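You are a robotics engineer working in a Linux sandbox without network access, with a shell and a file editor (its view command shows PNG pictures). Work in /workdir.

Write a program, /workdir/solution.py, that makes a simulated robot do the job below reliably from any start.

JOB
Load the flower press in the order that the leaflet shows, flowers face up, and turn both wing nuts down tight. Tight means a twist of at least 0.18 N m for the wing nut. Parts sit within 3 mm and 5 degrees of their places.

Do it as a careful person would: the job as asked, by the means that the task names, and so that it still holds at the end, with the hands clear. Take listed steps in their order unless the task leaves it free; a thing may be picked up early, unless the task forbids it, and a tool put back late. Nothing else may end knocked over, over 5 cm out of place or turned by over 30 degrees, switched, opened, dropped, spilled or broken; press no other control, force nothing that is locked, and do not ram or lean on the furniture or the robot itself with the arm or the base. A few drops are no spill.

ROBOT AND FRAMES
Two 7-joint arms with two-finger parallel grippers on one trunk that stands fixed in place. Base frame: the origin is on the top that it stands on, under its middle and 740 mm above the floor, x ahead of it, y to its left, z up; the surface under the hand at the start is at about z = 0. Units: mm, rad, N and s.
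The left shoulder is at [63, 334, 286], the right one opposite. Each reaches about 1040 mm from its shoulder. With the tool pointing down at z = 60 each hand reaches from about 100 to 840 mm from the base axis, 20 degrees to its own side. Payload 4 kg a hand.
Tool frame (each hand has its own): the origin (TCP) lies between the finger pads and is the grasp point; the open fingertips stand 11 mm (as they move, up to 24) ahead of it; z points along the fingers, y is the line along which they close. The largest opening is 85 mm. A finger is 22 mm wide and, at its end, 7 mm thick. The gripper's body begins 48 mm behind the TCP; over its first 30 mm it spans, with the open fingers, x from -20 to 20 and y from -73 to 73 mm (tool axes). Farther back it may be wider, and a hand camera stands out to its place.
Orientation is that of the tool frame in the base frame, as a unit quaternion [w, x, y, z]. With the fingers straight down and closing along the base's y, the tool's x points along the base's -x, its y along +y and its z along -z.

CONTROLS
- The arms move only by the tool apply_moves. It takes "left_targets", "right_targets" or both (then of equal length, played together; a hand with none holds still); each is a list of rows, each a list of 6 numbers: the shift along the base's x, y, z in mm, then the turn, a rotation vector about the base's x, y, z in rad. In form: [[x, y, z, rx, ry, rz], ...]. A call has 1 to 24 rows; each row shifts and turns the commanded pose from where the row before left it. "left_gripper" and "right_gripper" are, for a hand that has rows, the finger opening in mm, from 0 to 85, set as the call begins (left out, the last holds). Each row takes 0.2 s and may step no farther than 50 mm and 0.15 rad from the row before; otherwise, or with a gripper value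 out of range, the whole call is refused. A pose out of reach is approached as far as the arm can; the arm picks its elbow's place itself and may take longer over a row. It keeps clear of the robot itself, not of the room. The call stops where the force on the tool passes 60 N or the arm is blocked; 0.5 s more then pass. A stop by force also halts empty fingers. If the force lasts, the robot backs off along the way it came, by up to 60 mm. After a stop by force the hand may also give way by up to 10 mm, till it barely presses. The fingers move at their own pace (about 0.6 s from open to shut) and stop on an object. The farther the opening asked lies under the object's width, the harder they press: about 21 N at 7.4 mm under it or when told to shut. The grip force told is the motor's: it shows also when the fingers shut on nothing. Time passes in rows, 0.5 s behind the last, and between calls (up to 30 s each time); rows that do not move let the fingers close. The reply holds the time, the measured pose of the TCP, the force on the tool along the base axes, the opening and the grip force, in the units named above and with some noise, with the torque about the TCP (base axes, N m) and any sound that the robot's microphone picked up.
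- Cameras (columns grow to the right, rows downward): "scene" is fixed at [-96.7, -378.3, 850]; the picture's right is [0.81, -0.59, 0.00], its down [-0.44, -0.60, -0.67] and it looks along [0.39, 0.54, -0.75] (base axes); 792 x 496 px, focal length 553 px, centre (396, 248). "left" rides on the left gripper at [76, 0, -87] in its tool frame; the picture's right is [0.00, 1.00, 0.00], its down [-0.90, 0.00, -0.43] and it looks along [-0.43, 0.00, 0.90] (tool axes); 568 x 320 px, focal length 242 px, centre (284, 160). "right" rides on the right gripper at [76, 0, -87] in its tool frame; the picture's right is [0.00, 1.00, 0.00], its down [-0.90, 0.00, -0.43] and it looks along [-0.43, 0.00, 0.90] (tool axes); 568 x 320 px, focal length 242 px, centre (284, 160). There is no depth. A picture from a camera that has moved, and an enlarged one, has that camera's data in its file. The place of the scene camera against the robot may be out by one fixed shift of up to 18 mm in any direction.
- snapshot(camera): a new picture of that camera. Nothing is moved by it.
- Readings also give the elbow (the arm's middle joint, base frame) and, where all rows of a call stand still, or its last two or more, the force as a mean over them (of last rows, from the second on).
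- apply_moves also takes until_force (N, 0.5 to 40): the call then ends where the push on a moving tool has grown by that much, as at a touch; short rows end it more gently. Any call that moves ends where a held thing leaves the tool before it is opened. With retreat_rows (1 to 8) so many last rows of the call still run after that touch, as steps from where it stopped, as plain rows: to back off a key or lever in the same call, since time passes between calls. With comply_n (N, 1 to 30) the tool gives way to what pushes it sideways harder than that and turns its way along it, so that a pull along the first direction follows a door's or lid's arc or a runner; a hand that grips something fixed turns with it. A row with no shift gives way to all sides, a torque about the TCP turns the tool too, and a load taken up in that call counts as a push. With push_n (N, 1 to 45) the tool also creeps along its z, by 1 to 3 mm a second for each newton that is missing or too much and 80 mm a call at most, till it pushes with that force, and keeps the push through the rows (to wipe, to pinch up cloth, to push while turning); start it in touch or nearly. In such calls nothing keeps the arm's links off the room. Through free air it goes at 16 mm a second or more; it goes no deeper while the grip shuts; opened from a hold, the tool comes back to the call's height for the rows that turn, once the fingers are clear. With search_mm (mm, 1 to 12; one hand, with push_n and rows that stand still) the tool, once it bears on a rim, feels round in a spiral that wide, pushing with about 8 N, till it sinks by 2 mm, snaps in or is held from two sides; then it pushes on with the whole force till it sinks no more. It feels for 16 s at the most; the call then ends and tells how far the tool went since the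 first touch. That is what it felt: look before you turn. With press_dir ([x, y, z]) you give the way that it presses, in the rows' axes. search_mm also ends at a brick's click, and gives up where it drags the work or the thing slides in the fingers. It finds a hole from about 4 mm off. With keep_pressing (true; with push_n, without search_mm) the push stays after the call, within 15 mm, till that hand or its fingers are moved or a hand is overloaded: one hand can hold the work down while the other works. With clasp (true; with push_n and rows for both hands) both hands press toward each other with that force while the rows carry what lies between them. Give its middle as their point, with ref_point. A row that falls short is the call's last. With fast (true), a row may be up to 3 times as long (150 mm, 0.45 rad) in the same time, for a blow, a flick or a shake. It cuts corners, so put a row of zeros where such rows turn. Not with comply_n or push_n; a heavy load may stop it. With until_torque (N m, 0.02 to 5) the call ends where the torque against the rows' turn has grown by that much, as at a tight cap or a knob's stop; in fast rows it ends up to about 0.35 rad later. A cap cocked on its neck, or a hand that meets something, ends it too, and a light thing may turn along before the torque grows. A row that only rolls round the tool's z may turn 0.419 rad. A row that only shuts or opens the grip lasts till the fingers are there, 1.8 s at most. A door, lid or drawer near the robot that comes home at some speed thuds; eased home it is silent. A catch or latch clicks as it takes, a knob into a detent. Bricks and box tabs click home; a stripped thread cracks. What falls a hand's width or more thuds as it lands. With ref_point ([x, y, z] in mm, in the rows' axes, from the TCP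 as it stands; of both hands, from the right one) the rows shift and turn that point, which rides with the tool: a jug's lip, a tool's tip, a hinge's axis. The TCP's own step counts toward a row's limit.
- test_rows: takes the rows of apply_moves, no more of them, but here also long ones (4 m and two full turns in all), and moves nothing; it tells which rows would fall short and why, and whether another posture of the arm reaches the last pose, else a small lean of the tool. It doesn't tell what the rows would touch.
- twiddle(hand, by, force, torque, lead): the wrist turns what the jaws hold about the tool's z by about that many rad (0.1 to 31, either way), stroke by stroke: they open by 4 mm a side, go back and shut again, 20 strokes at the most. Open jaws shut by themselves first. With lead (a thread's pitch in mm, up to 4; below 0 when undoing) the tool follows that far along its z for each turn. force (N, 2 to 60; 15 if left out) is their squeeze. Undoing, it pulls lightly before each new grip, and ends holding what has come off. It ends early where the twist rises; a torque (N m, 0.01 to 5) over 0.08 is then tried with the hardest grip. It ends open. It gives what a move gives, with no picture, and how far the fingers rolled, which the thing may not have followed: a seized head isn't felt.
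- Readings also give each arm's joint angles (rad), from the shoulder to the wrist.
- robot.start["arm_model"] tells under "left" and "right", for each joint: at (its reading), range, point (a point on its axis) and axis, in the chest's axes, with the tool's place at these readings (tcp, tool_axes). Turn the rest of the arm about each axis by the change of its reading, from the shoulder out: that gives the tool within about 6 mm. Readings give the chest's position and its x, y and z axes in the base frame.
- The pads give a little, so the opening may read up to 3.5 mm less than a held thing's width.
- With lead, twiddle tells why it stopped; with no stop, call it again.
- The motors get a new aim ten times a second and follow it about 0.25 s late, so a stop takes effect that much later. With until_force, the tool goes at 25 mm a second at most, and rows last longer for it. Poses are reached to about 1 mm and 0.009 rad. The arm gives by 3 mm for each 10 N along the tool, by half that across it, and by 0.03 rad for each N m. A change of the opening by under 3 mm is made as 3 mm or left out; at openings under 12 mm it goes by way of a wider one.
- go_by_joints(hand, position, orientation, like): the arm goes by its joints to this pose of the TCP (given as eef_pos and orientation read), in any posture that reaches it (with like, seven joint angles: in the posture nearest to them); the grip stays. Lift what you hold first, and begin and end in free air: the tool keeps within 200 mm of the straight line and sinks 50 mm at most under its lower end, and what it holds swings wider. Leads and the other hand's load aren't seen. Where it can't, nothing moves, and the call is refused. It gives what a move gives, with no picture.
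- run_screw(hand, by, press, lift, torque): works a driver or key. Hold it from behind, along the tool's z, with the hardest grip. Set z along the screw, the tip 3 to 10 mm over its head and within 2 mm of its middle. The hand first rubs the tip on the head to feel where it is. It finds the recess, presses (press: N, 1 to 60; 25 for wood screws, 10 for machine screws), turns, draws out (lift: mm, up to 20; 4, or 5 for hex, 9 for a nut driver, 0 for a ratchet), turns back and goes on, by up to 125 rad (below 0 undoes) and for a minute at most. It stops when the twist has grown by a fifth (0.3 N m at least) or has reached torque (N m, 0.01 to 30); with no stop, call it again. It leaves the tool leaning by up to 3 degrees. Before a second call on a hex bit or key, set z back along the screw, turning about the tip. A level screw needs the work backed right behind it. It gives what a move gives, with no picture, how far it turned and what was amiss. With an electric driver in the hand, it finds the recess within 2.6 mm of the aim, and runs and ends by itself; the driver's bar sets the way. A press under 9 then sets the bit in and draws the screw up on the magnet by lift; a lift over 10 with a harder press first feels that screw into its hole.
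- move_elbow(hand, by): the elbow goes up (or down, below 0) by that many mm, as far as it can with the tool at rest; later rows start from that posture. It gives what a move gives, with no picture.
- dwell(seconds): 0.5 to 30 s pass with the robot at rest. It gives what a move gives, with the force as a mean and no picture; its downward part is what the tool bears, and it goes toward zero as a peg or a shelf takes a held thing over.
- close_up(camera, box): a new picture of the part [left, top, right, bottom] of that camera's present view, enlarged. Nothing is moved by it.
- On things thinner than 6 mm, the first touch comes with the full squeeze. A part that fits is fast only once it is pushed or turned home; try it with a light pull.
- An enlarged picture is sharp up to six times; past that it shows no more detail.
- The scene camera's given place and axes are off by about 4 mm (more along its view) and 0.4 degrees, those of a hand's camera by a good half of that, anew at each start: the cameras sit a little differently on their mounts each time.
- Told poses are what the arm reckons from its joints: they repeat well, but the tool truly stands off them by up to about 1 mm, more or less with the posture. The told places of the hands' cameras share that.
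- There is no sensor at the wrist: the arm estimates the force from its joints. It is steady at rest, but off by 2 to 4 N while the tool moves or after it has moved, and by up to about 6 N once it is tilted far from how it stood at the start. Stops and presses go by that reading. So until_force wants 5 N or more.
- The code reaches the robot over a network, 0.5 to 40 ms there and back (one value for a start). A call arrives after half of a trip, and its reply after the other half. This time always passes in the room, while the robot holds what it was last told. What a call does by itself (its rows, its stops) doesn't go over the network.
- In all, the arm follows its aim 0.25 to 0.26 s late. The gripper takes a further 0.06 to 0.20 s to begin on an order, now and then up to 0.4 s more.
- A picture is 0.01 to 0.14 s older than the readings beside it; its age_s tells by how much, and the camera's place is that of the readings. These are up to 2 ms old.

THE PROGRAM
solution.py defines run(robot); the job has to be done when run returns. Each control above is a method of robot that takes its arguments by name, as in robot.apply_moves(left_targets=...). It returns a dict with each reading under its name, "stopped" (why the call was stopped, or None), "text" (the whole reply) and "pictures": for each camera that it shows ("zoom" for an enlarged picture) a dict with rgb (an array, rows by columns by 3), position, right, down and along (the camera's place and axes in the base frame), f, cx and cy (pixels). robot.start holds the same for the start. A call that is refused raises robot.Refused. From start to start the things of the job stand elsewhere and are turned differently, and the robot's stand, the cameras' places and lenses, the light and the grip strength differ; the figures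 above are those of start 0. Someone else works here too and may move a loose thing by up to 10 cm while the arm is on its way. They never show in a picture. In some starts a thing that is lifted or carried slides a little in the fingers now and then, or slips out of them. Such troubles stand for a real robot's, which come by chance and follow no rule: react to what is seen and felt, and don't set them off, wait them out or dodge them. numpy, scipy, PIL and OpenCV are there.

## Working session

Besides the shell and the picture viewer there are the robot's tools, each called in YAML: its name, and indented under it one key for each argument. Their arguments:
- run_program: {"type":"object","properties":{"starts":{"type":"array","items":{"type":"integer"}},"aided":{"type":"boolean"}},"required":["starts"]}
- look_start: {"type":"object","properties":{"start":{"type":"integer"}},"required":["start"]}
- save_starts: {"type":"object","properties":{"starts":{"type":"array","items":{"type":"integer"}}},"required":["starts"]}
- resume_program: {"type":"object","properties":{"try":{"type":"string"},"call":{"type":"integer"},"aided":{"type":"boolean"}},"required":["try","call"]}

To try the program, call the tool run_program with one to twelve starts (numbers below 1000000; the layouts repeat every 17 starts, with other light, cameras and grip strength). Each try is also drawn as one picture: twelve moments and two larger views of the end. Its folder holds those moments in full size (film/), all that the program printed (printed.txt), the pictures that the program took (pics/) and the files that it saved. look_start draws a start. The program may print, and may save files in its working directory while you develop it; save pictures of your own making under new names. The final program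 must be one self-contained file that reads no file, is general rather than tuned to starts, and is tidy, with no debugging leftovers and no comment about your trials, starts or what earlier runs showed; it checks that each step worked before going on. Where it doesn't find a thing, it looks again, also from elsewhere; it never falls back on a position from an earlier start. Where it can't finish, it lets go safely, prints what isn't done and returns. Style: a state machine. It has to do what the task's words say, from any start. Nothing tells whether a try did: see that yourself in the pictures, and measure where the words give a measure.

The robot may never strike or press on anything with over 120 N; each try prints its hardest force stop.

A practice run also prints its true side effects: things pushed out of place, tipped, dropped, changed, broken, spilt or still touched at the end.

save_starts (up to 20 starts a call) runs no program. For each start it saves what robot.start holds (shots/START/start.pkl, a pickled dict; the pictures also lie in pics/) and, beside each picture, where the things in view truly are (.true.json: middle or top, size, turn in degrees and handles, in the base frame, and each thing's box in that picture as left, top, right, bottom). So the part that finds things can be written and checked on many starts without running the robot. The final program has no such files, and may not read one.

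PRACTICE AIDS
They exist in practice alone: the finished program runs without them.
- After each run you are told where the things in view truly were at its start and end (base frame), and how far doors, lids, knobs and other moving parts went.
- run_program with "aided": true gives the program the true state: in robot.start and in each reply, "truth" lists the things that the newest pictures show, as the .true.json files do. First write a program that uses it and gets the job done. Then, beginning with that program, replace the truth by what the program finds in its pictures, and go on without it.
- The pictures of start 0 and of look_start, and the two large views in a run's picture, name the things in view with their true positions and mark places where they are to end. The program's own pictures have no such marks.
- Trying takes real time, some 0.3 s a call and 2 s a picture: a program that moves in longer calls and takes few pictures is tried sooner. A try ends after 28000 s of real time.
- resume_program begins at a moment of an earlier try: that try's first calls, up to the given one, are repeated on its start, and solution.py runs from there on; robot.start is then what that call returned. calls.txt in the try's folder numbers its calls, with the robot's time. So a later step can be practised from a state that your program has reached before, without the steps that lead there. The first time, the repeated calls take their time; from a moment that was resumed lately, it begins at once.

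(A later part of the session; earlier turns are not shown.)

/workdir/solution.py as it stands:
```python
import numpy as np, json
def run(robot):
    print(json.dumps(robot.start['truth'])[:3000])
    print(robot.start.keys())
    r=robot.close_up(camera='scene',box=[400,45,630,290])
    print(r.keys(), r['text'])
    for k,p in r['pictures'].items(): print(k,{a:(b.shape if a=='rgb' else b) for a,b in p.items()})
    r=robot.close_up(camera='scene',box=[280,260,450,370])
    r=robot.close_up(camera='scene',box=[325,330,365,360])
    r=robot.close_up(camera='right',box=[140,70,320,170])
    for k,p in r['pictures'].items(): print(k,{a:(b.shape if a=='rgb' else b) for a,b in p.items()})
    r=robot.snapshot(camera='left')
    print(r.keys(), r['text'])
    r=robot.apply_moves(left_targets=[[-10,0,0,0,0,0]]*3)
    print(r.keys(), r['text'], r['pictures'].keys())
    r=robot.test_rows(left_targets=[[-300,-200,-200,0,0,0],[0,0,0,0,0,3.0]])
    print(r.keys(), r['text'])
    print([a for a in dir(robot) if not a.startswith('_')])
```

View /workdir/w/a.png

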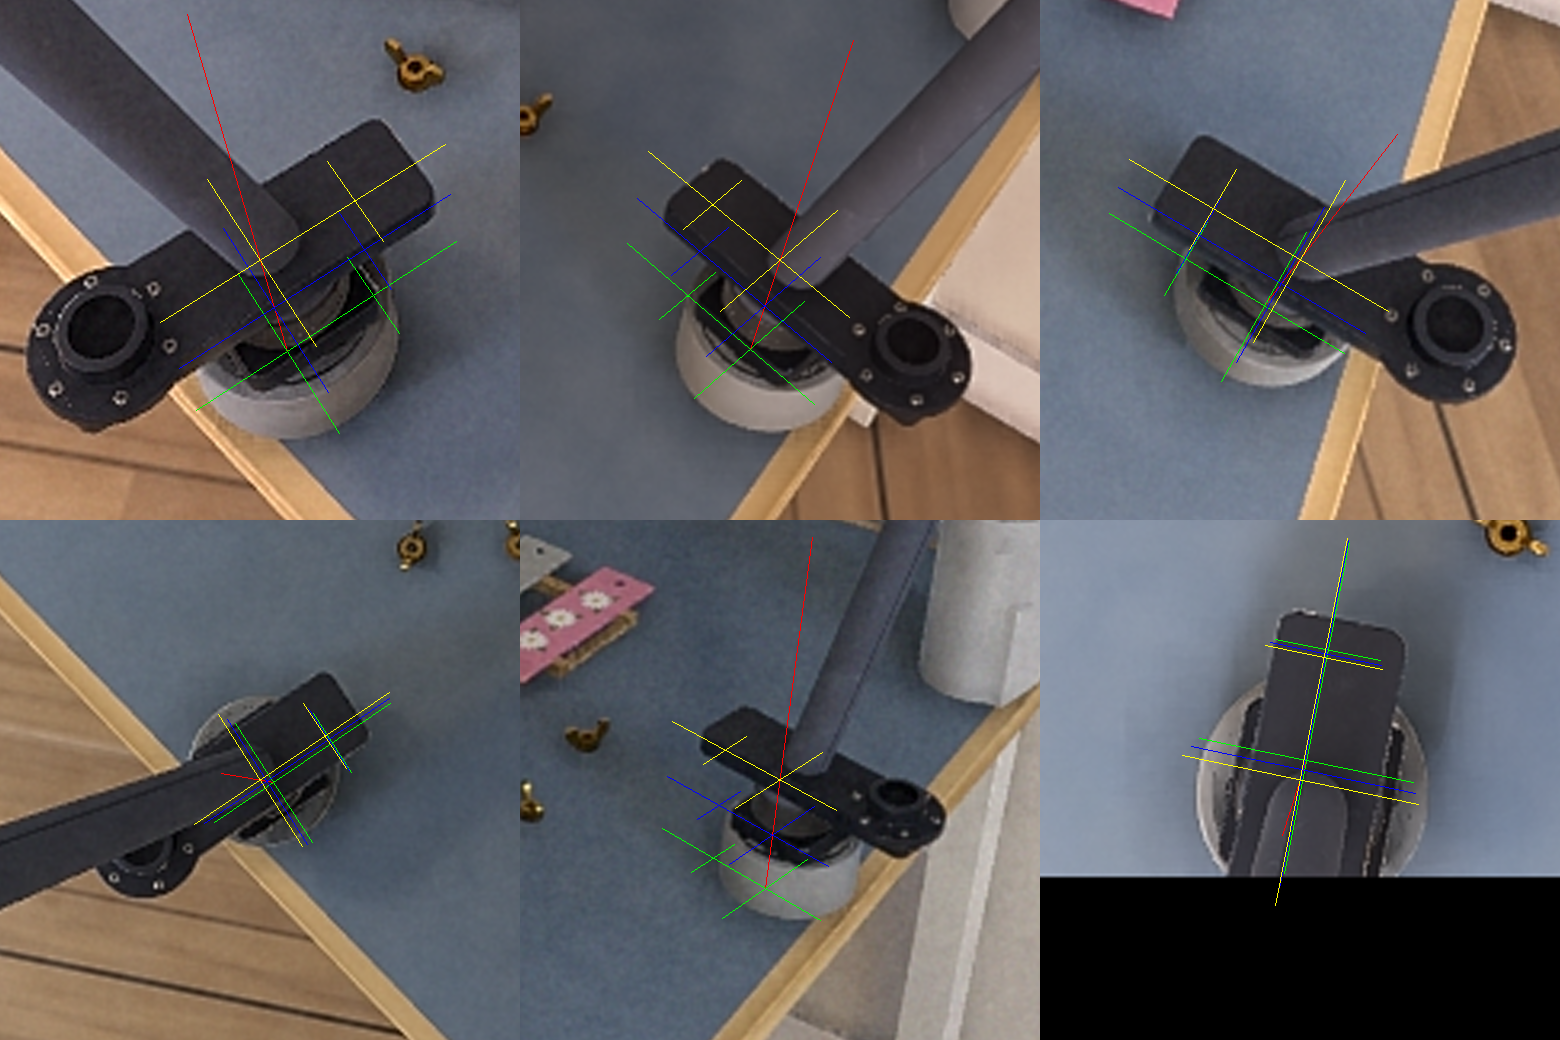

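```bash
cd /workdir
cat > dev/x_base.py <<'EOF'
import numpy as np, time, pickle, json
from scipy.spatial.transform import Rotation
np.set_printoptions(precision=2,suppress=True,linewidth=200)
def rot(v): return Rotation.from_rotvec(v).as_matrix()
def rotvec(R): return Rotation.from_matrix(R).as_rotvec()
def rz(a): return rot([0,0,a])
def from_quat(q): return Rotation.from_quat([q[1],q[2],q[3],q[0]]).as_matrix()
def to_quat(R):
    x,y,z,w=Rotation.from_matrix(R).as_quat(); return [float(w),float(x),float(y),float(z)]
def down(yaw,lean=0.):
    """tool x along yaw"""
    return rz(yaw)@np.diag([1.,-1,-1])@rot([0,lean,0])
def planar(hand,p,R):
    s=1 if hand=='left' else -1
    w=p-R[:,2]*309.6-np.array([60,330*s,285.8])
    az=np.arctan2(w[1],w[0]); r=np.hypot(w[0],w[1]); d=np.linalg.norm(w)
    a,b=420.8,314.3
    q4=np.arccos(np.clip((d*d-a*a-b*b)/(2*a*b),-1,1))
    q2=np.arctan2(r,w[2])-np.arctan2(b*np.sin(q4),a+b*np.cos(q4))
    W=(rz(az)@rot([0,q2+q4,0])).T@R@np.diag([-1.,-1,1])
    e=Rotation.from_matrix(W).as_euler('ZYZ')
    if abs(e[0])>np.pi/2: e=np.array([e[0]-np.pi*np.sign(e[0]),-e[1],e[2]-np.pi*np.sign(e[2])])
    return np.array([-s*az,q2,0,q4,s*e[0],e[1],s*e[2]])
class X:
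    def __init__(s,robot): s.robot=robot; s.r=robot.start; s.truth=robot.start.get('truth'); s.pics=[]
    def take(s,r):
        if 'clock' in r: s.r=r
        if r.get('truth'): s.truth=r['truth']
        return r
    def pose(s,h): return np.array(s.r[h+'_eef_pos']),from_quat(s.r[h+'_orientation'])
    def show(s,h,tag=''):
        r=s.r; print(tag,'t',r['clock'],h,r[h+'_eef_pos'],r[h+'_orientation'],'F',r[h+'_wrist_force'],'M',r[h+'_moment'],'op',r[h+'_opening'],r[h+'_grip_force'],'q',r[h+'_joint angles'],'STOP '+str(r['stopped']) if r['stopped'] else '')
    def extra(s):
        print('    |',[l for l in s.r['text'].split('\n') if not l.startswith(('left_','right_','chest','clock')) and 'joints allow' not in l])
    def rows(s,h,p,R,step=40,turn=.14):
        p0,R0=s.pose(h); d=np.array(p)-p0; v=rotvec(R@R0.T)
        n=int(max(1,np.ceil(np.linalg.norm(d)/step),np.ceil(np.linalg.norm(v)/turn)))
        return [[float(x) for x in np.r_[d,v]/n]]*n
    def go(s,h,p,R=None,step=40,grip=None,**k):
        if R is None: R=s.pose(h)[1]
        rows=s.rows(h,p,R,step)
        if grip is not None: k[h+'_gripper']=grip
        while rows:
            s.take(s.robot.apply_moves(**{h+'_targets':rows[:24]},**k)); rows=rows[24:]
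            if s.r['stopped']: break
    def grip(s,h,w): s.take(s.robot.apply_moves(**{h+'_targets':[[0]*6],h+'_gripper':w}))
    def joints(s,h,p,R):
        q=planar(h,np.array(p,float),R)
        try:
            s.take(s.robot.go_by_joints(hand=h,position=[float(x) for x in p],orientation=to_quat(R),like=[float(x) for x in q])); s.show(h,'J want %s'%q); return True
        except s.robot.Refused as e: print('refused',p,q,e); return False
    def test(s,h,p,R):
        p0,R0=s.pose(h)
        return s.robot.test_rows(**{h+'_targets':[[float(x) for x in np.r_[np.array(p)-p0,rotvec(R@R0.T)]]]})['text']
    def snap(s,c,box=None):
        r=s.take(s.robot.snapshot(camera=c) if box is None else s.robot.close_up(camera=c,box=[int(b) for b in box]))
        p=list(r['pictures'].values())[0]; p['cam']=c; p['state']={k:v for k,v in s.r.items() if k not in('pictures','arm_model')}; p['truth']=s.truth
        s.pics.append(p); return p
    def save(s): pickle.dump(s.pics,open('pics.pkl','wb'))
    def thing(s,name,near=None,src=None):
        c=[t for t in (src or s.robot.start['truth']) if t['name']==name]
        if near is not None: c.sort(key=lambda t:np.hypot(*(np.array(t['centre'][:2])-near)))
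        return c[0]
EOF
cat > dev/x1.py <<'EOF'
def run(robot):
    x=X(robot); t0=time.time()
    x.joints('right',[330,-250,250],down(np.pi/2))
    x.joints('left',[330,380,250],down(-np.pi/2))
    x.snap('left');x.snap('right');x.snap('scene')
    for p in ([330,330,250],[300,200,200],[200,100,200],[350,450,200],[330,380,150]):
        x.go('left',p);x.show('left')
    t=x.thing('violet blotter'); c=np.array(t['centre']); yaw=np.radians(t['yaw'])
    u=np.array([np.cos(yaw),np.sin(yaw),0])
    for lean in (-.9,-.7,-.5,.5,.7,.9):
        for off in (0,70):
            R=down(yaw,lean); p=c+[0,0,12]-u*off*np.sign(R[:,2]@u)
            print(lean,off,planar('left',p,R),x.test('left',p,R))
    x.go('left',[420,480,250]);x.show('left')
    x.go('right',[330,100,200]);x.show('right')
    for lean in (-.5,-.3,0,.3,.5):
        R=down(yaw+np.pi,lean); p=c+[0,0,12]
        print(lean,planar('right',p,R),x.test('right',p,R))
    t=x.thing('press base'); c=np.array(t['centre']); yaw=np.radians(t['yaw'])
    x.go('right',[c[0],c[1],150],down(yaw));x.show('right')
    x.snap('right')
    x.go('right',[c[0],c[1],85],down(yaw));x.show('right')
    x.snap('right'); x.snap('right',[224,20,344,88])
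    x.grip('right',54);x.show('right');x.snap('right')
    x.grip('right',16);x.show('right');x.snap('right')
    x.grip('right',0);x.show('right');x.snap('right')
    x.save()
    print(time.time()-t0)
EOF
cat dev/x_base.py dev/x1.py > solution.py
```

```text
(no output)
```

run_program:
  starts: [0]
  aided: true

```text
start 0: the program ran to its end; ended at 39 s after 40 calls; force stops 0; side effects: none; picture: runs/005_start0/film.png
truly, at the start (base frame, mm): press base middle [193.0, 173.0, 30.0], turned 134.0 degrees; vent card middle [383.0, -128.0, 14.0], turned -67.0 degrees; violet blotter middle [176.0, 389.0, 14.0], turned -58.0 degrees; felt pad middle [324.0, 484.0, 14.0], turned -58.0 degrees; daisy blotter middle [302.0, -163.0, 14.0], turned -67.0 degrees; vent card middle [250.0, 437.0, 14.0], turned -58.0 degrees; top board middle [477.0, -197.0, 26.0], turned -87.0 degrees; wing nut middle [128.0, 93.0, 11.0], turned -70.0 degrees; wing nut middle [249.0, 1.0, 11.0], turned -29.0 degrees; slatted rest middle [383.0, -128.0, 6.0], turned -67.0 degrees; flower press leaflet middle [607.0, 185.0, 133.0], turned -82.0 degrees; slatted rest middle [250.0, 437.0, 6.0], turned -58.0 degrees
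truly, at the end (base frame, mm): press base middle [193.0, 173.0, 30.0], turned 134.0 degrees; vent card middle [383.0, -128.0, 14.0], turned -67.0 degrees; violet blotter middle [176.0, 389.0, 14.0], turned -58.0 degrees; felt pad middle [324.0, 484.0, 14.0], turned -58.0 degrees; daisy blotter middle [302.0, -163.0, 14.0], turned -67.0 degrees; vent card middle [250.0, 437.0, 14.0], turned -58.0 degrees; top board middle [477.0, -197.0, 26.0], turned -87.0 degrees; wing nut middle [128.0, 93.0, 11.0], turned -70.0 degrees; wing nut middle [249.0, 1.0, 11.0], turned -29.0 degrees; slatted rest middle [250.0, 437.0, 6.0], turned -58.0 degrees; slatted rest middle [383.0, -128.0, 6.0], turned -67.0 degrees; flower press leaflet middle [607.0, 185.0, 133.0], turned -82.0 degrees; wooden bird middle [295.0, 800.0, 22.0], turned -67.0 degrees; teal letter middle [136.0, 728.0, 42.0], turned -83.0 degrees
 robot's body; short by 5.0 mm and 0.017 rad; no clear posture reaches the last pose from here; it does with the tool turned by [-0.209, 0.0, -0.14] rad about the base axes)
0.9 70 [-1.72  0.94  0.    2.24 -0.42  0.86 -3.12] every row is in reach
 t 29.2 left [420.0, 479.1, 249.7] [-0.001, 0.708, -0.706, 0.001] F [0.8, -0.7, 1.9] M [0.18, 0.2, -0.06] op 85.1 0.1 q [-0.068, 0.257, 0.417, 1.773, -0.115, 1.133, 2.093] 
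 t 32.2 right [330.5, 99.7, 201.2] [-0.001, 0.706, 0.708, 0.001] F [0.9, -0.2, -1.4] M [0.15, 0.23, -0.15] op 85.1 0.0 q [0.819, 0.581, -0.311, 1.44, 0.183, 1.147, 0.417] 
-0.5 [1.53 1.56 0.   0.   0.3  1.99 0.67] right hand would fall short: row 1 (row 1: the arm would meet the other arm; short by 151.0 mm and 0.297 rad; no clear posture reaches the last pose from here)
-0.3 [1.49 1.53 0.   0.   0.19 1.85 0.67] right hand would fall short: row 1 (row 1: the arm would meet the other arm; short by 119.0 mm and 0.209 rad; no clear posture reaches the last pose from here)
0 [ 1.41  1.4   0.    0.24 -0.    1.5   0.72] right hand would fall short: row 1 (row 1: the arm would meet the robot's body; short by 32.0 mm and 0.052 rad; no clear posture reaches the last pose from here; it does with the tool turned by [0.436, 0.279, 0.0] rad about the base axes)
0.3 [ 1.32  1.14  0.    0.9  -0.27  0.91  0.96] right hand would fall short: row 1 (row 1: the arm would meet the robot's body; short by 16.0 mm and 0.035 rad; no clear posture reaches the last pose from here; it does with the tool turned by [0.07, 0.244, 0.052] rad about the base axes)
0.5 [ 1.25  1.08  0.    1.13 -0.61  0.7   1.3 ] every row is in reach
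 t 34.1 right [193.2, 172.9, 149.6] [0.003, 0.39, 0.921, -0.003] F [1.4, 0.2, -0.8] M [0.11, 0.37, -0.08] op 85.1 0.0 q [1.03, 0.703, -0.489, 1.456, 0.356, 1.075, 0.75] 
 t 35.1 right [192.7, 173.6, 85.2] [-0.002, 0.392, 0.92, 0.001] F [1.4, 1.3, -0.2] M [-0.15, 0.25, -0.03] op 85.1 0.0 q [1.044, 0.787, -0.454, 1.534, 0.4, 0.911, 0.71] 
 t 37.0 right [192.6, 173.4, 85.3] [-0.002, 0.391, 0.92, 0.001] F [1.7, 0.2, -0.2] M [-0.02, 0.38, -0.07] op 54.1 0.1 q [1.044, 0.787, -0.454, 1.534, 0.4, 0.911, 0.71] 
 t 38.2 right [192.6, 173.4, 85.2] [-0.002, 0.391, 0.92, 0.001] F [1.7, 0.1, -0.2] M [0.0, 0.37, -0.07] op 16.0 0.0 q [1.044, 0.787, -0.454, 1.534, 0.4, 0.911, 0.71] 
 t 39.2 right [192.6, 173.4, 85.1] [-0.002, 0.392, 0.92, 0.001] F [1.7, 0.1, -0.4] M [0.0, 0.38, -0.07] op 0.0 16.1 q [1.044, 0.787, -0.454, 1.534, 0.4, 0.911, 0.71] 
30.504148483276367
```

```bash
cd /workdir; cat $(ls -d runs/* | tail -1)/printed.txt
```

```text
J want [ 0.29  0.01  0.    2.05 -0.    1.08  1.28] t 4.0 right [329.8, -250.1, 249.9] [0.0, 0.707, 0.708, 0.0] F [0.5, 0.1, 0.2] M [0.21, 0.15, -0.03] op 85.1 0.1 q [0.178, 0.012, -0.105, 2.047, 0.0, 1.084, 1.288] 
J want [-0.18 -0.01  0.    2.07  0.    1.08  1.75] t 16.9 left [330.3, 380.1, 250.4] [-0.001, 0.708, -0.706, 0.001] F [0.2, 2.0, -0.1] M [-0.17, 0.09, 0.03] op 85.1 0.1 q [0.075, -0.017, 0.262, 2.073, 0.003, 1.082, 1.754] 
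 t 17.9 left [328.8, 329.4, 249.1] [0.002, -0.707, 0.707, 0.0] F [0.3, 1.6, 0.6] M [-0.14, 0.13, -0.17] op 85.1 0.1 q [0.164, -0.028, 0.159, 2.087, 0.009, 1.079, 1.562] 
 t 20.0 left [301.0, 201.2, 200.4] [-0.001, 0.708, -0.707, 0.0] F [-0.6, 1.0, 0.8] M [-0.08, -0.03, -0.08] op 85.1 0.0 q [0.401, 0.066, -0.091, 2.178, 0.009, 0.895, 1.072] 
 t 21.4 left [199.8, 99.9, 200.4] [-0.003, 0.708, -0.707, 0.001] F [0.4, 2.7, 2.0] M [-0.26, 0.0, 0.08] op 85.1 0.0 q [0.705, 0.07, -0.34, 2.178, 0.038, 0.897, 0.501] 
 t 24.6 left [350.0, 448.0, 200.6] [-0.001, 0.708, -0.706, 0.001] F [0.3, 0.5, 1.2] M [0.09, 0.13, -0.12] op 85.1 0.1 q [-0.052, 0.148, 0.387, 2.087, -0.073, 0.915, 2.051] 
 t 26.5 left [330.2, 381.7, 149.4] [-0.001, 0.708, -0.706, 0.001] F [0.7, 0.1, 1.4] M [0.11, 0.14, -0.07] op 85.1 0.0 q [0.07, 0.171, 0.304, 2.281, -0.082, 0.695, 1.862] 
-0.9 0 [ 0.54  0.96  0.    2.37  0.56  0.73 -0.13] every row is in reach
-0.9 70 [0.63 0.94 0.   2.17 0.37 0.92 0.01] every row is in reach
-0.7 0 [ 0.46  0.83  0.    2.51  0.72  0.54 -0.2 ] every row is in reach
-0.7 70 [0.58 0.81 0.   2.32 0.42 0.72 0.01] every row is in reach
-0.5 0 [ 0.33  0.71  0.    2.65  1.06  0.35 -0.41] left hand would fall short: row 1 (row 1: joint 4 at its end (1 is at the shoulder); short by 78.0 mm and 0.297 rad; no clear posture reaches the last pose from here; it does with the tool turned by [-0.122, 0.192, 0.122] rad about the base axes)
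-0.5 70 [ 0.5   0.68  0.    2.46  0.52  0.49 -0.01] every row is in reach
0.5 0 [-1.37  0.74  0.    2.71 -1.36  0.34 -2.49] left hand would fall short: row 1 (row 1: joint 4 at its end (1 is at the shoulder); short by 114.0 mm and 0.419 rad; no clear posture reaches the last pose from here; it does with the tool turned by [-0.244, 0.035, -0.087] rad about the base axes)
0.5 70 [-1.57  0.69  0.    2.53 -0.64  0.44 -3.05] left hand would fall short: row 1 (row 1: joint 4 at its end (1 is at the shoulder); short by 108.0 mm and 0.332 rad; another posture of the arm reaches the last pose)
0.7 0 [-1.53  0.85  0.    2.57 -0.88  0.49 -2.8 ] left hand would fall short: row 1 (row 1: joint 4 at its end (1 is at the shoulder); short by 107.0 mm and 0.471 rad; no clear posture reaches the last pose from here; it does with the tool turned by [-0.227, 0.017, -0.122] rad about the base axes)
0.7 70 [-1.66  0.81  0.    2.38 -0.49  0.66 -3.11] every row is in reach
0.9 0 [-1.62  0.98  0.    2.43 -0.66  0.67 -2.93] left hand would fall short: row 1 (row 1: the arm would meet the robot's body; short by 5.0 mm and 0.017 rad; no clear posture reaches the last pose from here; it does with the tool turned by [-0.209, 0.0, -0.14] rad about the base axes)
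0.9 70 [-1.72  0.94  0.    2.24 -0.42  0.86 -3.12] every row is in reach
 t 29.2 left [420.0, 479.1, 249.7] [-0.001, 0.708, -0.706, 0.001] F [0.8, -0.7, 1.9] M [0.18, 0.2, -0.06] op 85.1 0.1 q [-0.068, 0.257, 0.417, 1.773, -0.115, 1.133, 2.093] 
 t 32.2 right [330.5, 99.7, 201.2] [-0.001, 0.706, 0.708, 0.001] F [0.9, -0.2, -1.4] M [0.15, 0.23, -0.15] op 85.1 0.0 q [0.819, 0.581, -0.311, 1.44, 0.183, 1.147, 0.417] 
-0.5 [1.53 1.56 0.   0.   0.3  1.99 0.67] right hand would fall short: row 1 (row 1: the arm would meet the other arm; short by 151.0 mm and 0.297 rad; no clear posture reaches the last pose from here)
-0.3 [1.49 1.53 0.   0.   0.19 1.85 0.67] right hand would fall short: row 1 (row 1: the arm would meet the other arm; short by 119.0 mm and 0.209 rad; no clear posture reaches the last pose from here)
0 [ 1.41  1.4   0.    0.24 -0.    1.5   0.72] right hand would fall short: row 1 (row 1: the arm would meet the robot's body; short by 32.0 mm and 0.052 rad; no clear posture reaches the last pose from here; it does with the tool turned by [0.436, 0.279, 0.0] rad about the base axes)
0.3 [ 1.32  1.14  0.    0.9  -0.27  0.91  0.96] right hand would fall short: row 1 (row 1: the arm would meet the robot's body; short by 16.0 mm and 0.035 rad; no clear posture reaches the last pose from here; it does with the tool turned by [0.07, 0.244, 0.052] rad about the base axes)
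0.5 [ 1.25  1.08  0.    1.13 -0.61  0.7   1.3 ] every row is in reach
 t 34.1 right [193.2, 172.9, 149.6] [0.003, 0.39, 0.921, -0.003] F [1.4, 0.2, -0.8] M [0.11, 0.37, -0.08] op 85.1 0.0 q [1.03, 0.703, -0.489, 1.456, 0.356, 1.075, 0.75] 
 t 35.1 right [192.7, 173.6, 85.2] [-0.002, 0.392, 0.92, 0.001] F [1.4, 1.3, -0.2] M [-0.15, 0.25, -0.03] op 85.1 0.0 q [1.044, 0.787, -0.454, 1.534, 0.4, 0.911, 0.71] 
 t 37.0 right [192.6, 173.4, 85.3] [-0.002, 0.391, 0.92, 0.001] F [1.7, 0.2, -0.2] M [-0.02, 0.38, -0.07] op 54.1 0.1 q [1.044, 0.787, -0.454, 1.534, 0.4, 0.911, 0.71] 
 t 38.2 right [192.6, 173.4, 85.2] [-0.002, 0.391, 0.92, 0.001] F [1.7, 0.1, -0.2] M [0.0, 0.37, -0.07] op 16.0 0.0 q [1.044, 0.787, -0.454, 1.534, 0.4, 0.911, 0.71] 
 t 39.2 right [192.6, 173.4, 85.1] [-0.002, 0.392, 0.92, 0.001] F [1.7, 0.1, -0.4] M [0.0, 0.38, -0.07] op 0.0 16.1 q [1.044, 0.787, -0.454, 1.534, 0.4, 0.911, 0.71] 
30.504148483276367
```

```bash
cd /workdir; cat > dev/mont.py <<'EOF'
import sys,cv2,numpy as np,glob
# mont.py out cols width files...
out,cols,w=sys.argv[1],int(sys.argv[2]),int(sys.argv[3])
h=int(w*320/568); ims=[]
for f in sys.argv[4:]:
    im=cv2.imread(f); k=min(w/im.shape[1],h/im.shape[0]); im=cv2.resize(im,None,fx=k,fy=k,interpolation=cv2.INTER_AREA if k<1 else cv2.INTER_CUBIC)
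    c=np.zeros((h,w,3),np.uint8); c[:im.shape[0],:im.shape[1]]=im[:h,:w]
    cv2.putText(c,f.split('/')[-1][:-4],(4,14),0,.5,(0,0,255),1); ims.append(c)
while len(ims)%cols: ims.append(ims[0]*0)
cv2.imwrite(out,np.vstack([np.hstack(ims[i:i+cols]) for i in range(0,len(ims),cols)]))
EOF
python3 dev/mont.py w/a.png 3 568 runs/005_start0/pics/00[1-9]*.png; ls runs/005_start0
```

```text
calls.txt
film
film.png
pics
pics.pkl
printed.txt
solution.py
```

View /workdir/w/a.png

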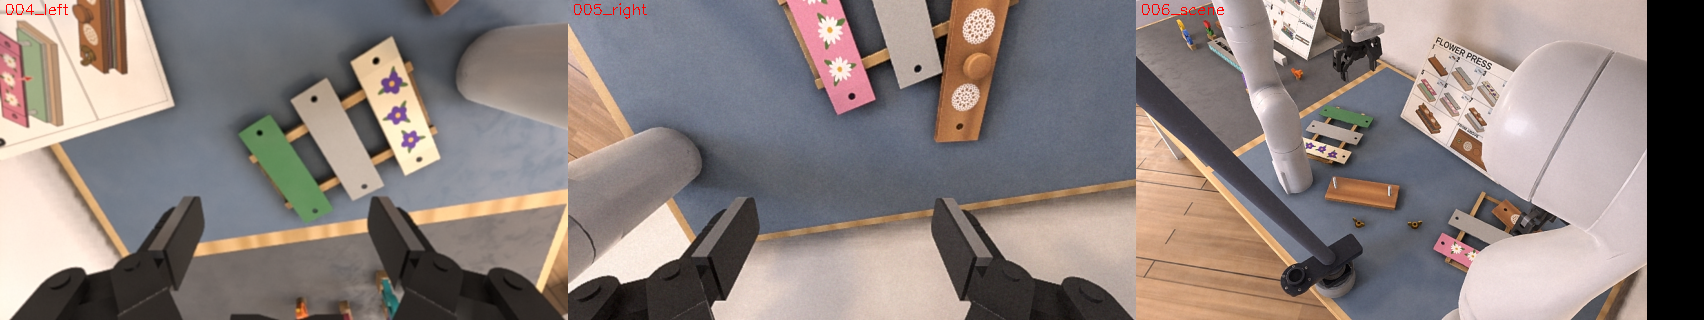

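```bash
cd /workdir; ls runs/005_start0/pics/*.png; python3 dev/mont.py w/a.png 3 568 runs/005_start0/pics/0[1-9]*.png
```

```text
runs/005_start0/pics/000_left.png
runs/005_start0/pics/000_right.png
runs/005_start0/pics/000_scene.png
runs/005_start0/pics/004_left.png
runs/005_start0/pics/005_right.png
runs/005_start0/pics/006_scene.png
runs/005_start0/pics/034_right.png
runs/005_start0/pics/036_right.png
runs/005_start0/pics/037_zoom.png
runs/005_start0/pics/039_right.png
runs/005_start0/pics/042_right.png
runs/005_start0/pics/044_right.png
```

View /workdir/w/a.png

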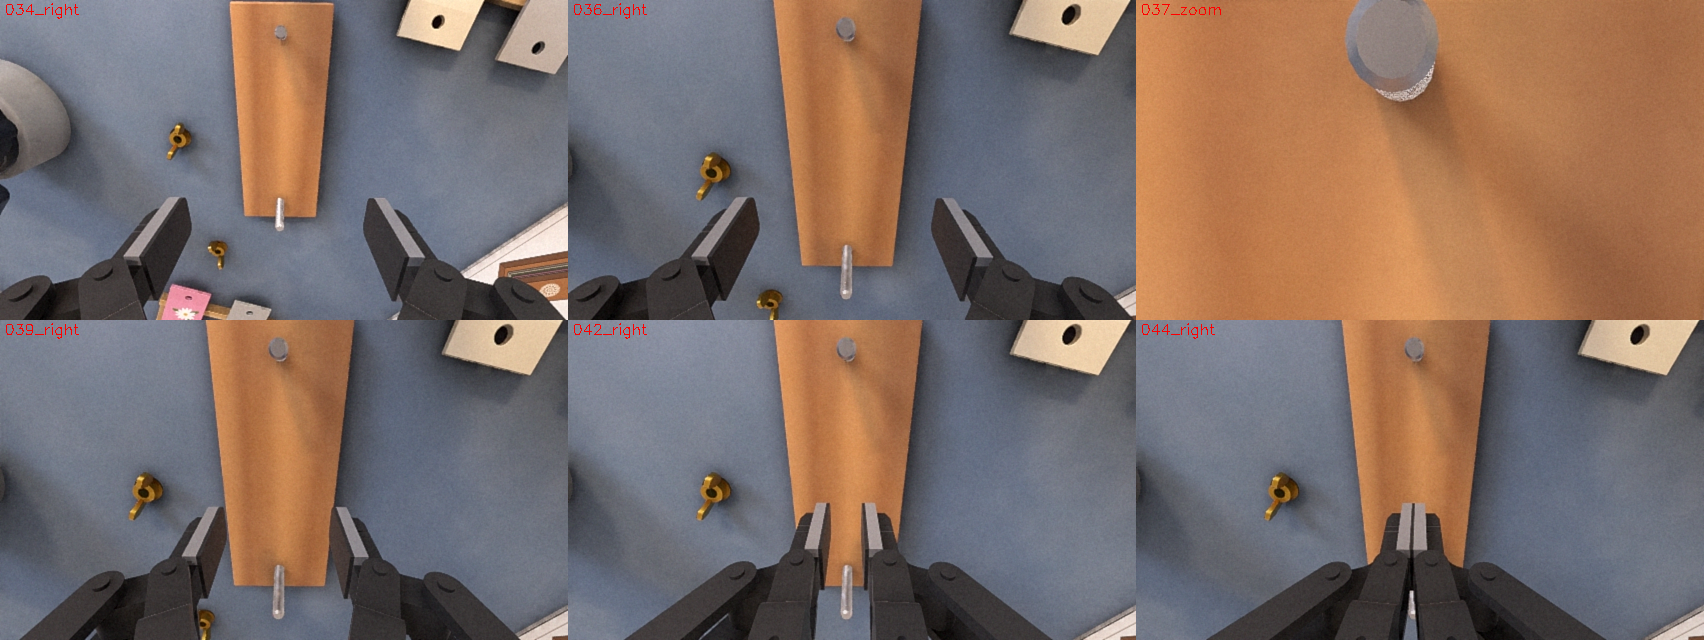

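```bash
cd /workdir; cat > dev/x2.py <<'EOF'
def tip(w): return 11+np.sqrt(57.15**2-(w/2-5.2)**2)-43.3
def run(robot):
    x=X(robot)
    PARK={'left':([250,620,350],down(-np.pi/2+.6)),'right':([320,-400,350],down(np.pi/2))}
    x.joints('right',*PARK['right'])
    x.joints('left',[400,380,300],down(-np.pi/2))
    x.go('left',*PARK['left'])
    b=x.thing('press base'); bc=np.array(b['centre']); by=np.radians(b['yaw'])
    top=14
    def load(h,name,near,flip,lean=0,w=54,zlow=12):
        nonlocal top
        t=x.thing(name,near); c=np.array(t['centre']); yaw=np.radians(t['yaw'])
        if np.sin(yaw)*flip<0: yaw+=np.pi
        R=down(yaw,lean)
        p=np.array([c[0],c[1],zlow-4+11*np.sin(abs(lean))])-R[:,2]*tip(w)
        x.go(h,p+[0,0,130],R,grip=68); x.snap(h)
        x.go(h,p+[0,0,30],R); x.go(h,p,R,step=10); x.show(h,'at '+name)
        x.grip(h,0); x.show(h,'grip'); x.extra()
        x.go(h,p+[0,0,120],R,step=20); x.show(h,'lift'); x.snap(h)
        y2=by if np.sin(by)*flip>0 else by+np.pi
        R2=down(y2,lean); q=np.array([bc[0],bc[1],p[2]-zlow+59+8])+(R2[:,2]*0)
        q[:2]-=(R2[:,2]*tip(w))[:2]
        x.go(h,q+[0,0,60],R2); x.go(h,q,R2); x.go(h,q,R2); x.show(h,'hover'); x.snap(h)
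        x.go(h,q-[0,0,8+59-top-2],R2,step=5,until_force=6); x.show(h,'down'); x.extra(); x.snap(h)
        x.grip(h,68); x.go(h,q+[0,0,80],R2); x.snap(h); print([t for t in x.truth if t['name'] in(name,'press base')])
        top+=4
    load('right','vent card',[400,-200],1)
    load('right','violet blotter',None,1,lean=.4)
    x.go('right',*PARK['right'])
    load('left','felt pad',None,-1)
    x.go('left',*PARK['left'])
    load('right','daisy blotter',None,1)
    x.go('right',*PARK['right'])
    load('left','vent card',[300,400],-1)
    x.go('left',*PARK['left'])
    load('right','top board',None,1,w=58)
    x.snap('scene')
    x.save()
EOF
cat dev/x_base.py dev/x2.py > solution.py
```

```text
(no output)
```

run_program:
  starts: [11]
  aided: true

```text
start 11: the program ran to its end; ended at 133 s after 104 calls; force stops 0; side effects: none; picture: runs/006_start11/film.png
truly, at the start (base frame, mm): press base middle [299.0, -19.0, 30.0], turned -65.0 degrees; vent card middle [406.0, -274.0, 14.0], turned -76.0 degrees; violet blotter middle [215.0, 222.0, 14.0], turned -63.0 degrees; felt pad middle [373.0, 301.0, 14.0], turned -63.0 degrees; daisy blotter middle [320.0, -296.0, 14.0], turned -76.0 degrees; vent card middle [294.0, 261.0, 14.0], turned -63.0 degrees; top board middle [491.0, -253.0, 29.0], turned -76.0 degrees; wing nut middle [174.0, 127.0, 11.0], turned 102.0 degrees; wing nut middle [156.0, -65.0, 11.0], turned -50.0 degrees; flower press leaflet middle [615.0, 58.0, 133.0], turned -79.0 degrees; slatted rest middle [406.0, -274.0, 6.0], turned -76.0 degrees; slatted rest middle [294.0, 261.0, 6.0], turned -63.0 degrees
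truly, at the end (base frame, mm): press base middle [299.0, -19.0, 30.0], turned -65.0 degrees; vent card middle [299.0, -19.0, 18.0], turned -65.0 degrees; violet blotter middle [299.0, -19.0, 22.0], turned -66.0 degrees; felt pad middle [298.0, -20.0, 26.0], turned -65.0 degrees; vent card middle [299.0, -19.0, 34.0], turned -65.0 degrees; top board middle [298.0, -19.0, 53.0], turned -65.0 degrees; wing nut middle [174.0, 127.0, 11.0], turned 102.0 degrees; wing nut middle [156.0, -65.0, 11.0], turned -50.0 degrees; slatted rest middle [406.0, -274.0, 6.0], turned -76.0 degrees; slatted rest middle [294.0, 261.0, 6.0], turned -63.0 degrees; flower press leaflet middle [615.0, 58.0, 133.0], turned -79.0 degrees; wooden bird middle [295.0, 659.0, 22.0], turned -67.0 degrees; teal letter middle [136.0, 586.0, 42.0], turned -83.0 degrees
 op 54.0 25.1 q [0.899, 0.574, -0.091, 1.901, 0.073, 0.667, 0.105] 
down t 107.5 left [299.5, -19.5, 52.3] [0.002, 0.843, -0.538, 0.001] F [0.9, 0.6, 0.9] M [-0.02, 0.15, -0.07] op 54.0 25.2 q [0.906, 0.639, -0.082, 1.922, 0.084, 0.581, 0.094] STOP stopped in row 8 (left hand): the force on the tool changed by as much as was asked; the commanded pose now lies on the row's line, as far along as the tool got
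    | ["stopped in row 8 (left hand): the force on the tool changed by as much as was asked; the commanded pose now lies on the row's line, as far along as the tool got"]
[{'name': 'press base', 'centre': [299.0, -19.0, 30.0], 'size': [204.0, 80.0, 59.0], 'yaw': -65.0, 'tilt': 0, 'foot_top_z': [0.0, 59.0]}, {'name': 'vent card', 'centre': [299.0, -19.0, 18.0], 'size': [190.0, 54.0, 4.0], 'yaw': -65.0, 'tilt': 0, 'foot_top_z': [16.0, 20.0]}, {'name': 'vent card', 'centre': [299.0, -19.0, 34.0], 'size': [190.0, 54.0, 4.0], 'yaw': -65.0, 'tilt': 0, 'foot_top_z': [32.0, 36.0]}]
at top board t 120.9 right [491.0, -253.1, 27.7] [0.0, 0.614, 0.79, 0.0] F [-1.6, 1.2, 2.1] M [-0.3, -0.17, 0.05] op 68.0 0.1 q [0.009, 0.73, -0.244, 1.876, 0.3, 0.572, 1.374] 
grip t 122.5 right [490.9, -253.7, 27.4] [0.0, 0.616, 0.788, 0.0] F [-2.0, 1.2, 3.0] M [-0.28, -0.23, -0.04] op 58.0 25.1 q [0.007, 0.73, -0.243, 1.878, 0.3, 0.571, 1.37] 
    | []
lift t 124.6 right [491.2, -252.8, 148.3] [-0.001, 0.616, 0.788, 0.001] F [-0.9, -0.6, -0.8] M [-0.1, -0.15, -0.1] op 58.0 24.4 q [-0.063, 0.515, -0.342, 1.768, 0.211, 0.895, 1.443] 
hover t 128.5 right [299.5, -18.9, 83.0] [0.002, 0.54, 0.842, 0.001] F [-1.1, 0.2, -0.5] M [-0.2, -0.01, -0.09] op 58.0 24.9 q [0.641, 0.565, -0.384, 1.991, 0.347, 0.646, 0.752] 
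down t 130.8 right [298.4, -19.0, 51.6] [0.002, 0.535, 0.845, 0.0] F [-1.3, 0.2, 1.2] M [-0.1, -0.21, -0.03] op 58.0 24.5 q [0.679, 0.628, -0.335, 2.019, 0.386, 0.553, 0.726] STOP stopped in row 7 (right hand): the force on the tool changed by as much as was asked; the commanded pose now lies on the row's line, as far along as the tool got
    | ["stopped in row 7 (right hand): the force on the tool changed by as much as was asked; the commanded pose now lies on the row's line, as far along as the tool got"]
[{'name': 'press base', 'centre': [299.0, -19.0, 30.0], 'size': [204.0, 80.0, 59.0], 'yaw': -65.0, 'tilt': 0, 'foot_top_z': [0.0, 59.0]}, {'name': 'top board', 'centre': [298.0, -19.0, 53.0], 'size': [204.0, 58.0, 34.0], 'yaw': -65.0, 'tilt': 0, 'foot_top_z': [36.0, 70.0]}]
```

```bash
cd /workdir; R=$(ls -d runs/* | tail -1); cut -c1-330 $R/printed.txt | sed 's/ q \[[^]]*\]//'; python3 dev/mont.py w/a.png 5 380 $(ls $R/pics/*.png | tail -n +4)
```

```text
J want [-0.26 -0.1   0.    1.81 -0.    1.43  1.83] t 6.2 right [320.1, -400.1, 349.9] [0.002, 0.707, 0.707, 0.001] F [-1.9, 0.4, 1.0] M [-0.33, -0.19, -0.05] op 85.2 0.0 
J want [-0.15  0.1   0.    1.77 -0.    1.26  1.72] t 8.9 left [400.1, 380.3, 300.2] [0.0, 0.707, -0.707, 0.001] F [0.5, 0.0, -0.6] M [0.08, 0.06, -0.13] op 85.2 0.1 
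at vent card t 15.6 right [405.4, -274.5, 28.6] [0.003, 0.617, 0.787, 0.0] F [-1.4, 0.4, 2.1] M [-0.2, -0.2, -0.04] op 68.0 0.0 
grip t 17.0 right [405.6, -274.4, 28.9] [0.003, 0.617, 0.787, 0.001] F [-1.5, 0.6, 2.3] M [-0.23, -0.23, -0.04] op 54.0 24.6 
    | []
lift t 18.7 right [406.5, -273.6, 148.5] [-0.001, 0.617, 0.787, 0.0] F [-1.5, -0.3, -0.9] M [-0.21, -0.22, -0.1] op 54.0 24.9 
hover t 22.4 right [299.4, -19.5, 83.3] [0.001, 0.537, 0.844, 0.0] F [-1.4, -1.6, 0.3] M [-0.07, -0.32, -0.15] op 54.0 24.5 
down t 25.4 right [299.7, -19.1, 36.0] [0.001, 0.536, 0.844, 0.0] F [-1.7, -0.2, 2.8] M [-0.24, -0.17, 0.12] op 54.0 24.9 STOP stopped in row 11 (right hand): the force on the tool changed by as much as was asked; the commanded pose now lies on the row's line, as far along as t
    | ["stopped in row 11 (right hand): the force on the tool changed by as much as was asked; the commanded pose now lies on the row's line, as far along as the tool got"]
[{'name': 'press base', 'centre': [299.0, -19.0, 30.0], 'size': [204.0, 80.0, 59.0], 'yaw': -65.0, 'tilt': 0, 'foot_top_z': [0.0, 59.0]}, {'name': 'vent card', 'centre': [299.0, -19.0, 18.0], 'size': [190.0, 54.0, 4.0], 'yaw': -65.0, 'tilt': 0, 'foot_top_z': [16.0, 20.0]}, {'name': 'vent card', 'centre': [294.0, 261.0, 14.0], 's
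at violet blotter t 32.4 right [218.2, 214.3, 31.2] [-0.17, 0.511, 0.836, 0.104] F [-1.2, -1.6, 2.8] M [-0.17, -0.19, -0.08] op 68.0 0.0 
grip t 33.8 right [218.6, 214.7, 32.0] [-0.17, 0.511, 0.836, 0.104] F [-1.1, -0.9, 2.1] M [-0.16, -0.27, -0.11] op 54.0 25.4 
    | []
lift t 35.5 right [219.0, 215.3, 151.3] [-0.17, 0.511, 0.836, 0.104] F [-1.8, -1.1, 0.4] M [-0.19, -0.28, -0.19] op 54.0 24.8 
hover t 39.2 right [302.4, -26.9, 86.1] [-0.168, 0.526, 0.827, 0.109] F [0.2, 0.1, 1.7] M [-0.15, -0.12, 0.14] op 54.0 24.3 
down t 42.1 right [302.2, -25.7, 41.2] [-0.17, 0.527, 0.826, 0.106] F [-1.1, -2.2, 3.6] M [-0.09, -0.23, -0.12] op 54.0 25.1 STOP stopped in row 10 (right hand): the force on the tool changed by as much as was asked; the commanded pose now lies on the row's line, as far along
    | ["stopped in row 10 (right hand): the force on the tool changed by as much as was asked; the commanded pose now lies on the row's line, as far along as the tool got"]
[{'name': 'press base', 'centre': [299.0, -19.0, 30.0], 'size': [204.0, 80.0, 59.0], 'yaw': -65.0, 'tilt': 0, 'foot_top_z': [0.0, 59.0]}, {'name': 'violet blotter', 'centre': [299.0, -19.0, 22.0], 'size': [190.0, 54.0, 4.0], 'yaw': -65.0, 'tilt': 0, 'foot_top_z': [20.0, 24.0]}]
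at felt pad t 53.8 left [372.1, 301.4, 28.2] [0.002, 0.854, -0.52, 0.0] F [-0.3, 0.4, -0.1] M [0.01, 0.13, -0.23] op 68.5 0.1 
grip t 55.5 left [372.6, 301.5, 28.5] [0.002, 0.854, -0.52, 0.0] F [-1.0, 1.5, 0.0] M [0.02, -0.14, -0.07] op 54.0 25.1 
    | []
lift t 57.4 left [372.8, 301.0, 148.7] [0.001, 0.854, -0.521, 0.001] F [0.6, 0.0, -2.5] M [0.14, 0.1, -0.06] op 54.0 25.2 
hover t 61.4 left [298.8, -19.4, 83.9] [-0.001, 0.844, -0.536, 0.002] F [-1.1, 0.3, -1.4] M [-0.12, 0.0, -0.19] op 54.0 24.8 
down t 63.9 left [298.6, -19.2, 44.6] [-0.001, 0.844, -0.536, -0.003] F [2.0, 0.4, -0.5] M [0.03, 0.27, -0.12] op 54.0 23.9 STOP stopped in row 9 (left hand): the force on the tool changed by as much as was asked; the commanded pose now lies on the row's line, as far along as
    | ["stopped in row 9 (left hand): the force on the tool changed by as much as was asked; the commanded pose now lies on the row's line, as far along as the tool got"]
[{'name': 'press base', 'centre': [299.0, -19.0, 30.0], 'size': [204.0, 80.0, 59.0], 'yaw': -65.0, 'tilt': 0, 'foot_top_z': [0.0, 59.0]}, {'name': 'felt pad', 'centre': [298.0, -20.0, 26.0], 'size': [190.0, 54.0, 4.0], 'yaw': -65.0, 'tilt': 0, 'foot_top_z': [24.0, 28.0]}]
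at daisy blotter t 75.2 right [319.6, -296.6, 28.6] [-0.001, 0.616, 0.788, 0.001] F [-1.1, 0.2, 2.7] M [-0.22, -0.2, 0.01] op 68.0 0.0 
grip t 76.7 right [319.5, -296.5, 28.6] [-0.001, 0.618, 0.786, 0.001] F [-1.5, -0.3, 1.9] M [-0.12, -0.29, -0.07] op 54.0 24.9 
    | []
lift t 78.5 right [319.7, -295.8, 149.3] [0.004, 0.614, 0.789, 0.002] F [-0.7, -0.5, -0.1] M [-0.03, -0.2, -0.05] op 54.0 24.8 
hover t 82.0 right [298.6, -19.3, 84.0] [0.001, 0.537, 0.843, 0.001] F [-0.5, -0.1, 2.3] M [-0.09, -0.28, -0.16] op 54.0 25.0 
down t 84.5 right [299.1, -18.9, 47.9] [0.0, 0.537, 0.844, 0.0] F [-1.2, 0.0, 1.7] M [-0.27, -0.09, -0.1] op 54.0 25.0 STOP stopped in row 8 (right hand): the force on the tool changed by as much as was asked; the commanded pose now lies on the row's line, as far along as the to
    | ["stopped in row 8 (right hand): the force on the tool changed by as much as was asked; the commanded pose now lies on the row's line, as far along as the tool got"]
[{'name': 'press base', 'centre': [299.0, -19.0, 30.0], 'size': [204.0, 80.0, 59.0], 'yaw': -65.0, 'tilt': 0, 'foot_top_z': [0.0, 59.0]}, {'name': 'daisy blotter', 'centre': [299.0, -18.0, 30.0], 'size': [190.0, 54.0, 4.0], 'yaw': -65.0, 'tilt': 0, 'foot_top_z': [28.0, 32.0]}]
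at vent card t 95.6 left [294.1, 261.0, 28.1] [0.0, 0.853, -0.522, -0.001] F [1.6, -0.5, -0.2] M [0.25, 0.4, 0.08] op 67.5 0.0 
grip t 97.9 left [293.9, 261.0, 28.2] [0.0, 0.853, -0.522, -0.001] F [1.6, -0.4, 0.2] M [0.12, 0.44, 0.09] op 54.0 25.0 
    | []
lift t 99.8 left [294.5, 261.8, 149.6] [0.0, 0.853, -0.522, 0.001] F [0.1, -0.3, -1.5] M [0.11, 0.0, -0.13] op 54.0 24.9 
hover t 105.1 left [299.2, -18.3, 83.6] [0.002, 0.843, -0.538, 0.001] F [0.1, 1.5, -0.4] M [-0.17, 0.18, -0.04] op 54.0 25.1 
down t 107.5 left [299.5, -19.5, 52.3] [0.002, 0.843, -0.538, 0.001] F [0.9, 0.6, 0.9] M [-0.02, 0.15, -0.07] op 54.0 25.2 STOP stopped in row 8 (left hand): the force on the tool changed by as much as was asked; the commanded pose now lies on the row's line, as far along as t
    | ["stopped in row 8 (left hand): the force on the tool changed by as much as was asked; the commanded pose now lies on the row's line, as far along as the tool got"]
[{'name': 'press base', 'centre': [299.0, -19.0, 30.0], 'size': [204.0, 80.0, 59.0], 'yaw': -65.0, 'tilt': 0, 'foot_top_z': [0.0, 59.0]}, {'name': 'vent card', 'centre': [299.0, -19.0, 18.0], 'size': [190.0, 54.0, 4.0], 'yaw': -65.0, 'tilt': 0, 'foot_top_z': [16.0, 20.0]}, {'name': 'vent card', 'centre': [299.0, -19.0, 34.0], 's
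at top board t 120.9 right [491.0, -253.1, 27.7] [0.0, 0.614, 0.79, 0.0] F [-1.6, 1.2, 2.1] M [-0.3, -0.17, 0.05] op 68.0 0.1 
grip t 122.5 right [490.9, -253.7, 27.4] [0.0, 0.616, 0.788, 0.0] F [-2.0, 1.2, 3.0] M [-0.28, -0.23, -0.04] op 58.0 25.1 
    | []
lift t 124.6 right [491.2, -252.8, 148.3] [-0.001, 0.616, 0.788, 0.001] F [-0.9, -0.6, -0.8] M [-0.1, -0.15, -0.1] op 58.0 24.4 
hover t 128.5 right [299.5, -18.9, 83.0] [0.002, 0.54, 0.842, 0.001] F [-1.1, 0.2, -0.5] M [-0.2, -0.01, -0.09] op 58.0 24.9 
down t 130.8 right [298.4, -19.0, 51.6] [0.002, 0.535, 0.845, 0.0] F [-1.3, 0.2, 1.2] M [-0.1, -0.21, -0.03] op 58.0 24.5 STOP stopped in row 7 (right hand): the force on the tool changed by as much as was asked; the commanded pose now lies on the row's line, as far along as t
    | ["stopped in row 7 (right hand): the force on the tool changed by as much as was asked; the commanded pose now lies on the row's line, as far along as the tool got"]
[{'name': 'press base', 'centre': [299.0, -19.0, 30.0], 'size': [204.0, 80.0, 59.0], 'yaw': -65.0, 'tilt': 0, 'foot_top_z': [0.0, 59.0]}, {'name': 'top board', 'centre': [298.0, -19.0, 53.0], 'size': [204.0, 58.0, 34.0], 'yaw': -65.0, 'tilt': 0, 'foot_top_z': [36.0, 70.0]}]
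```

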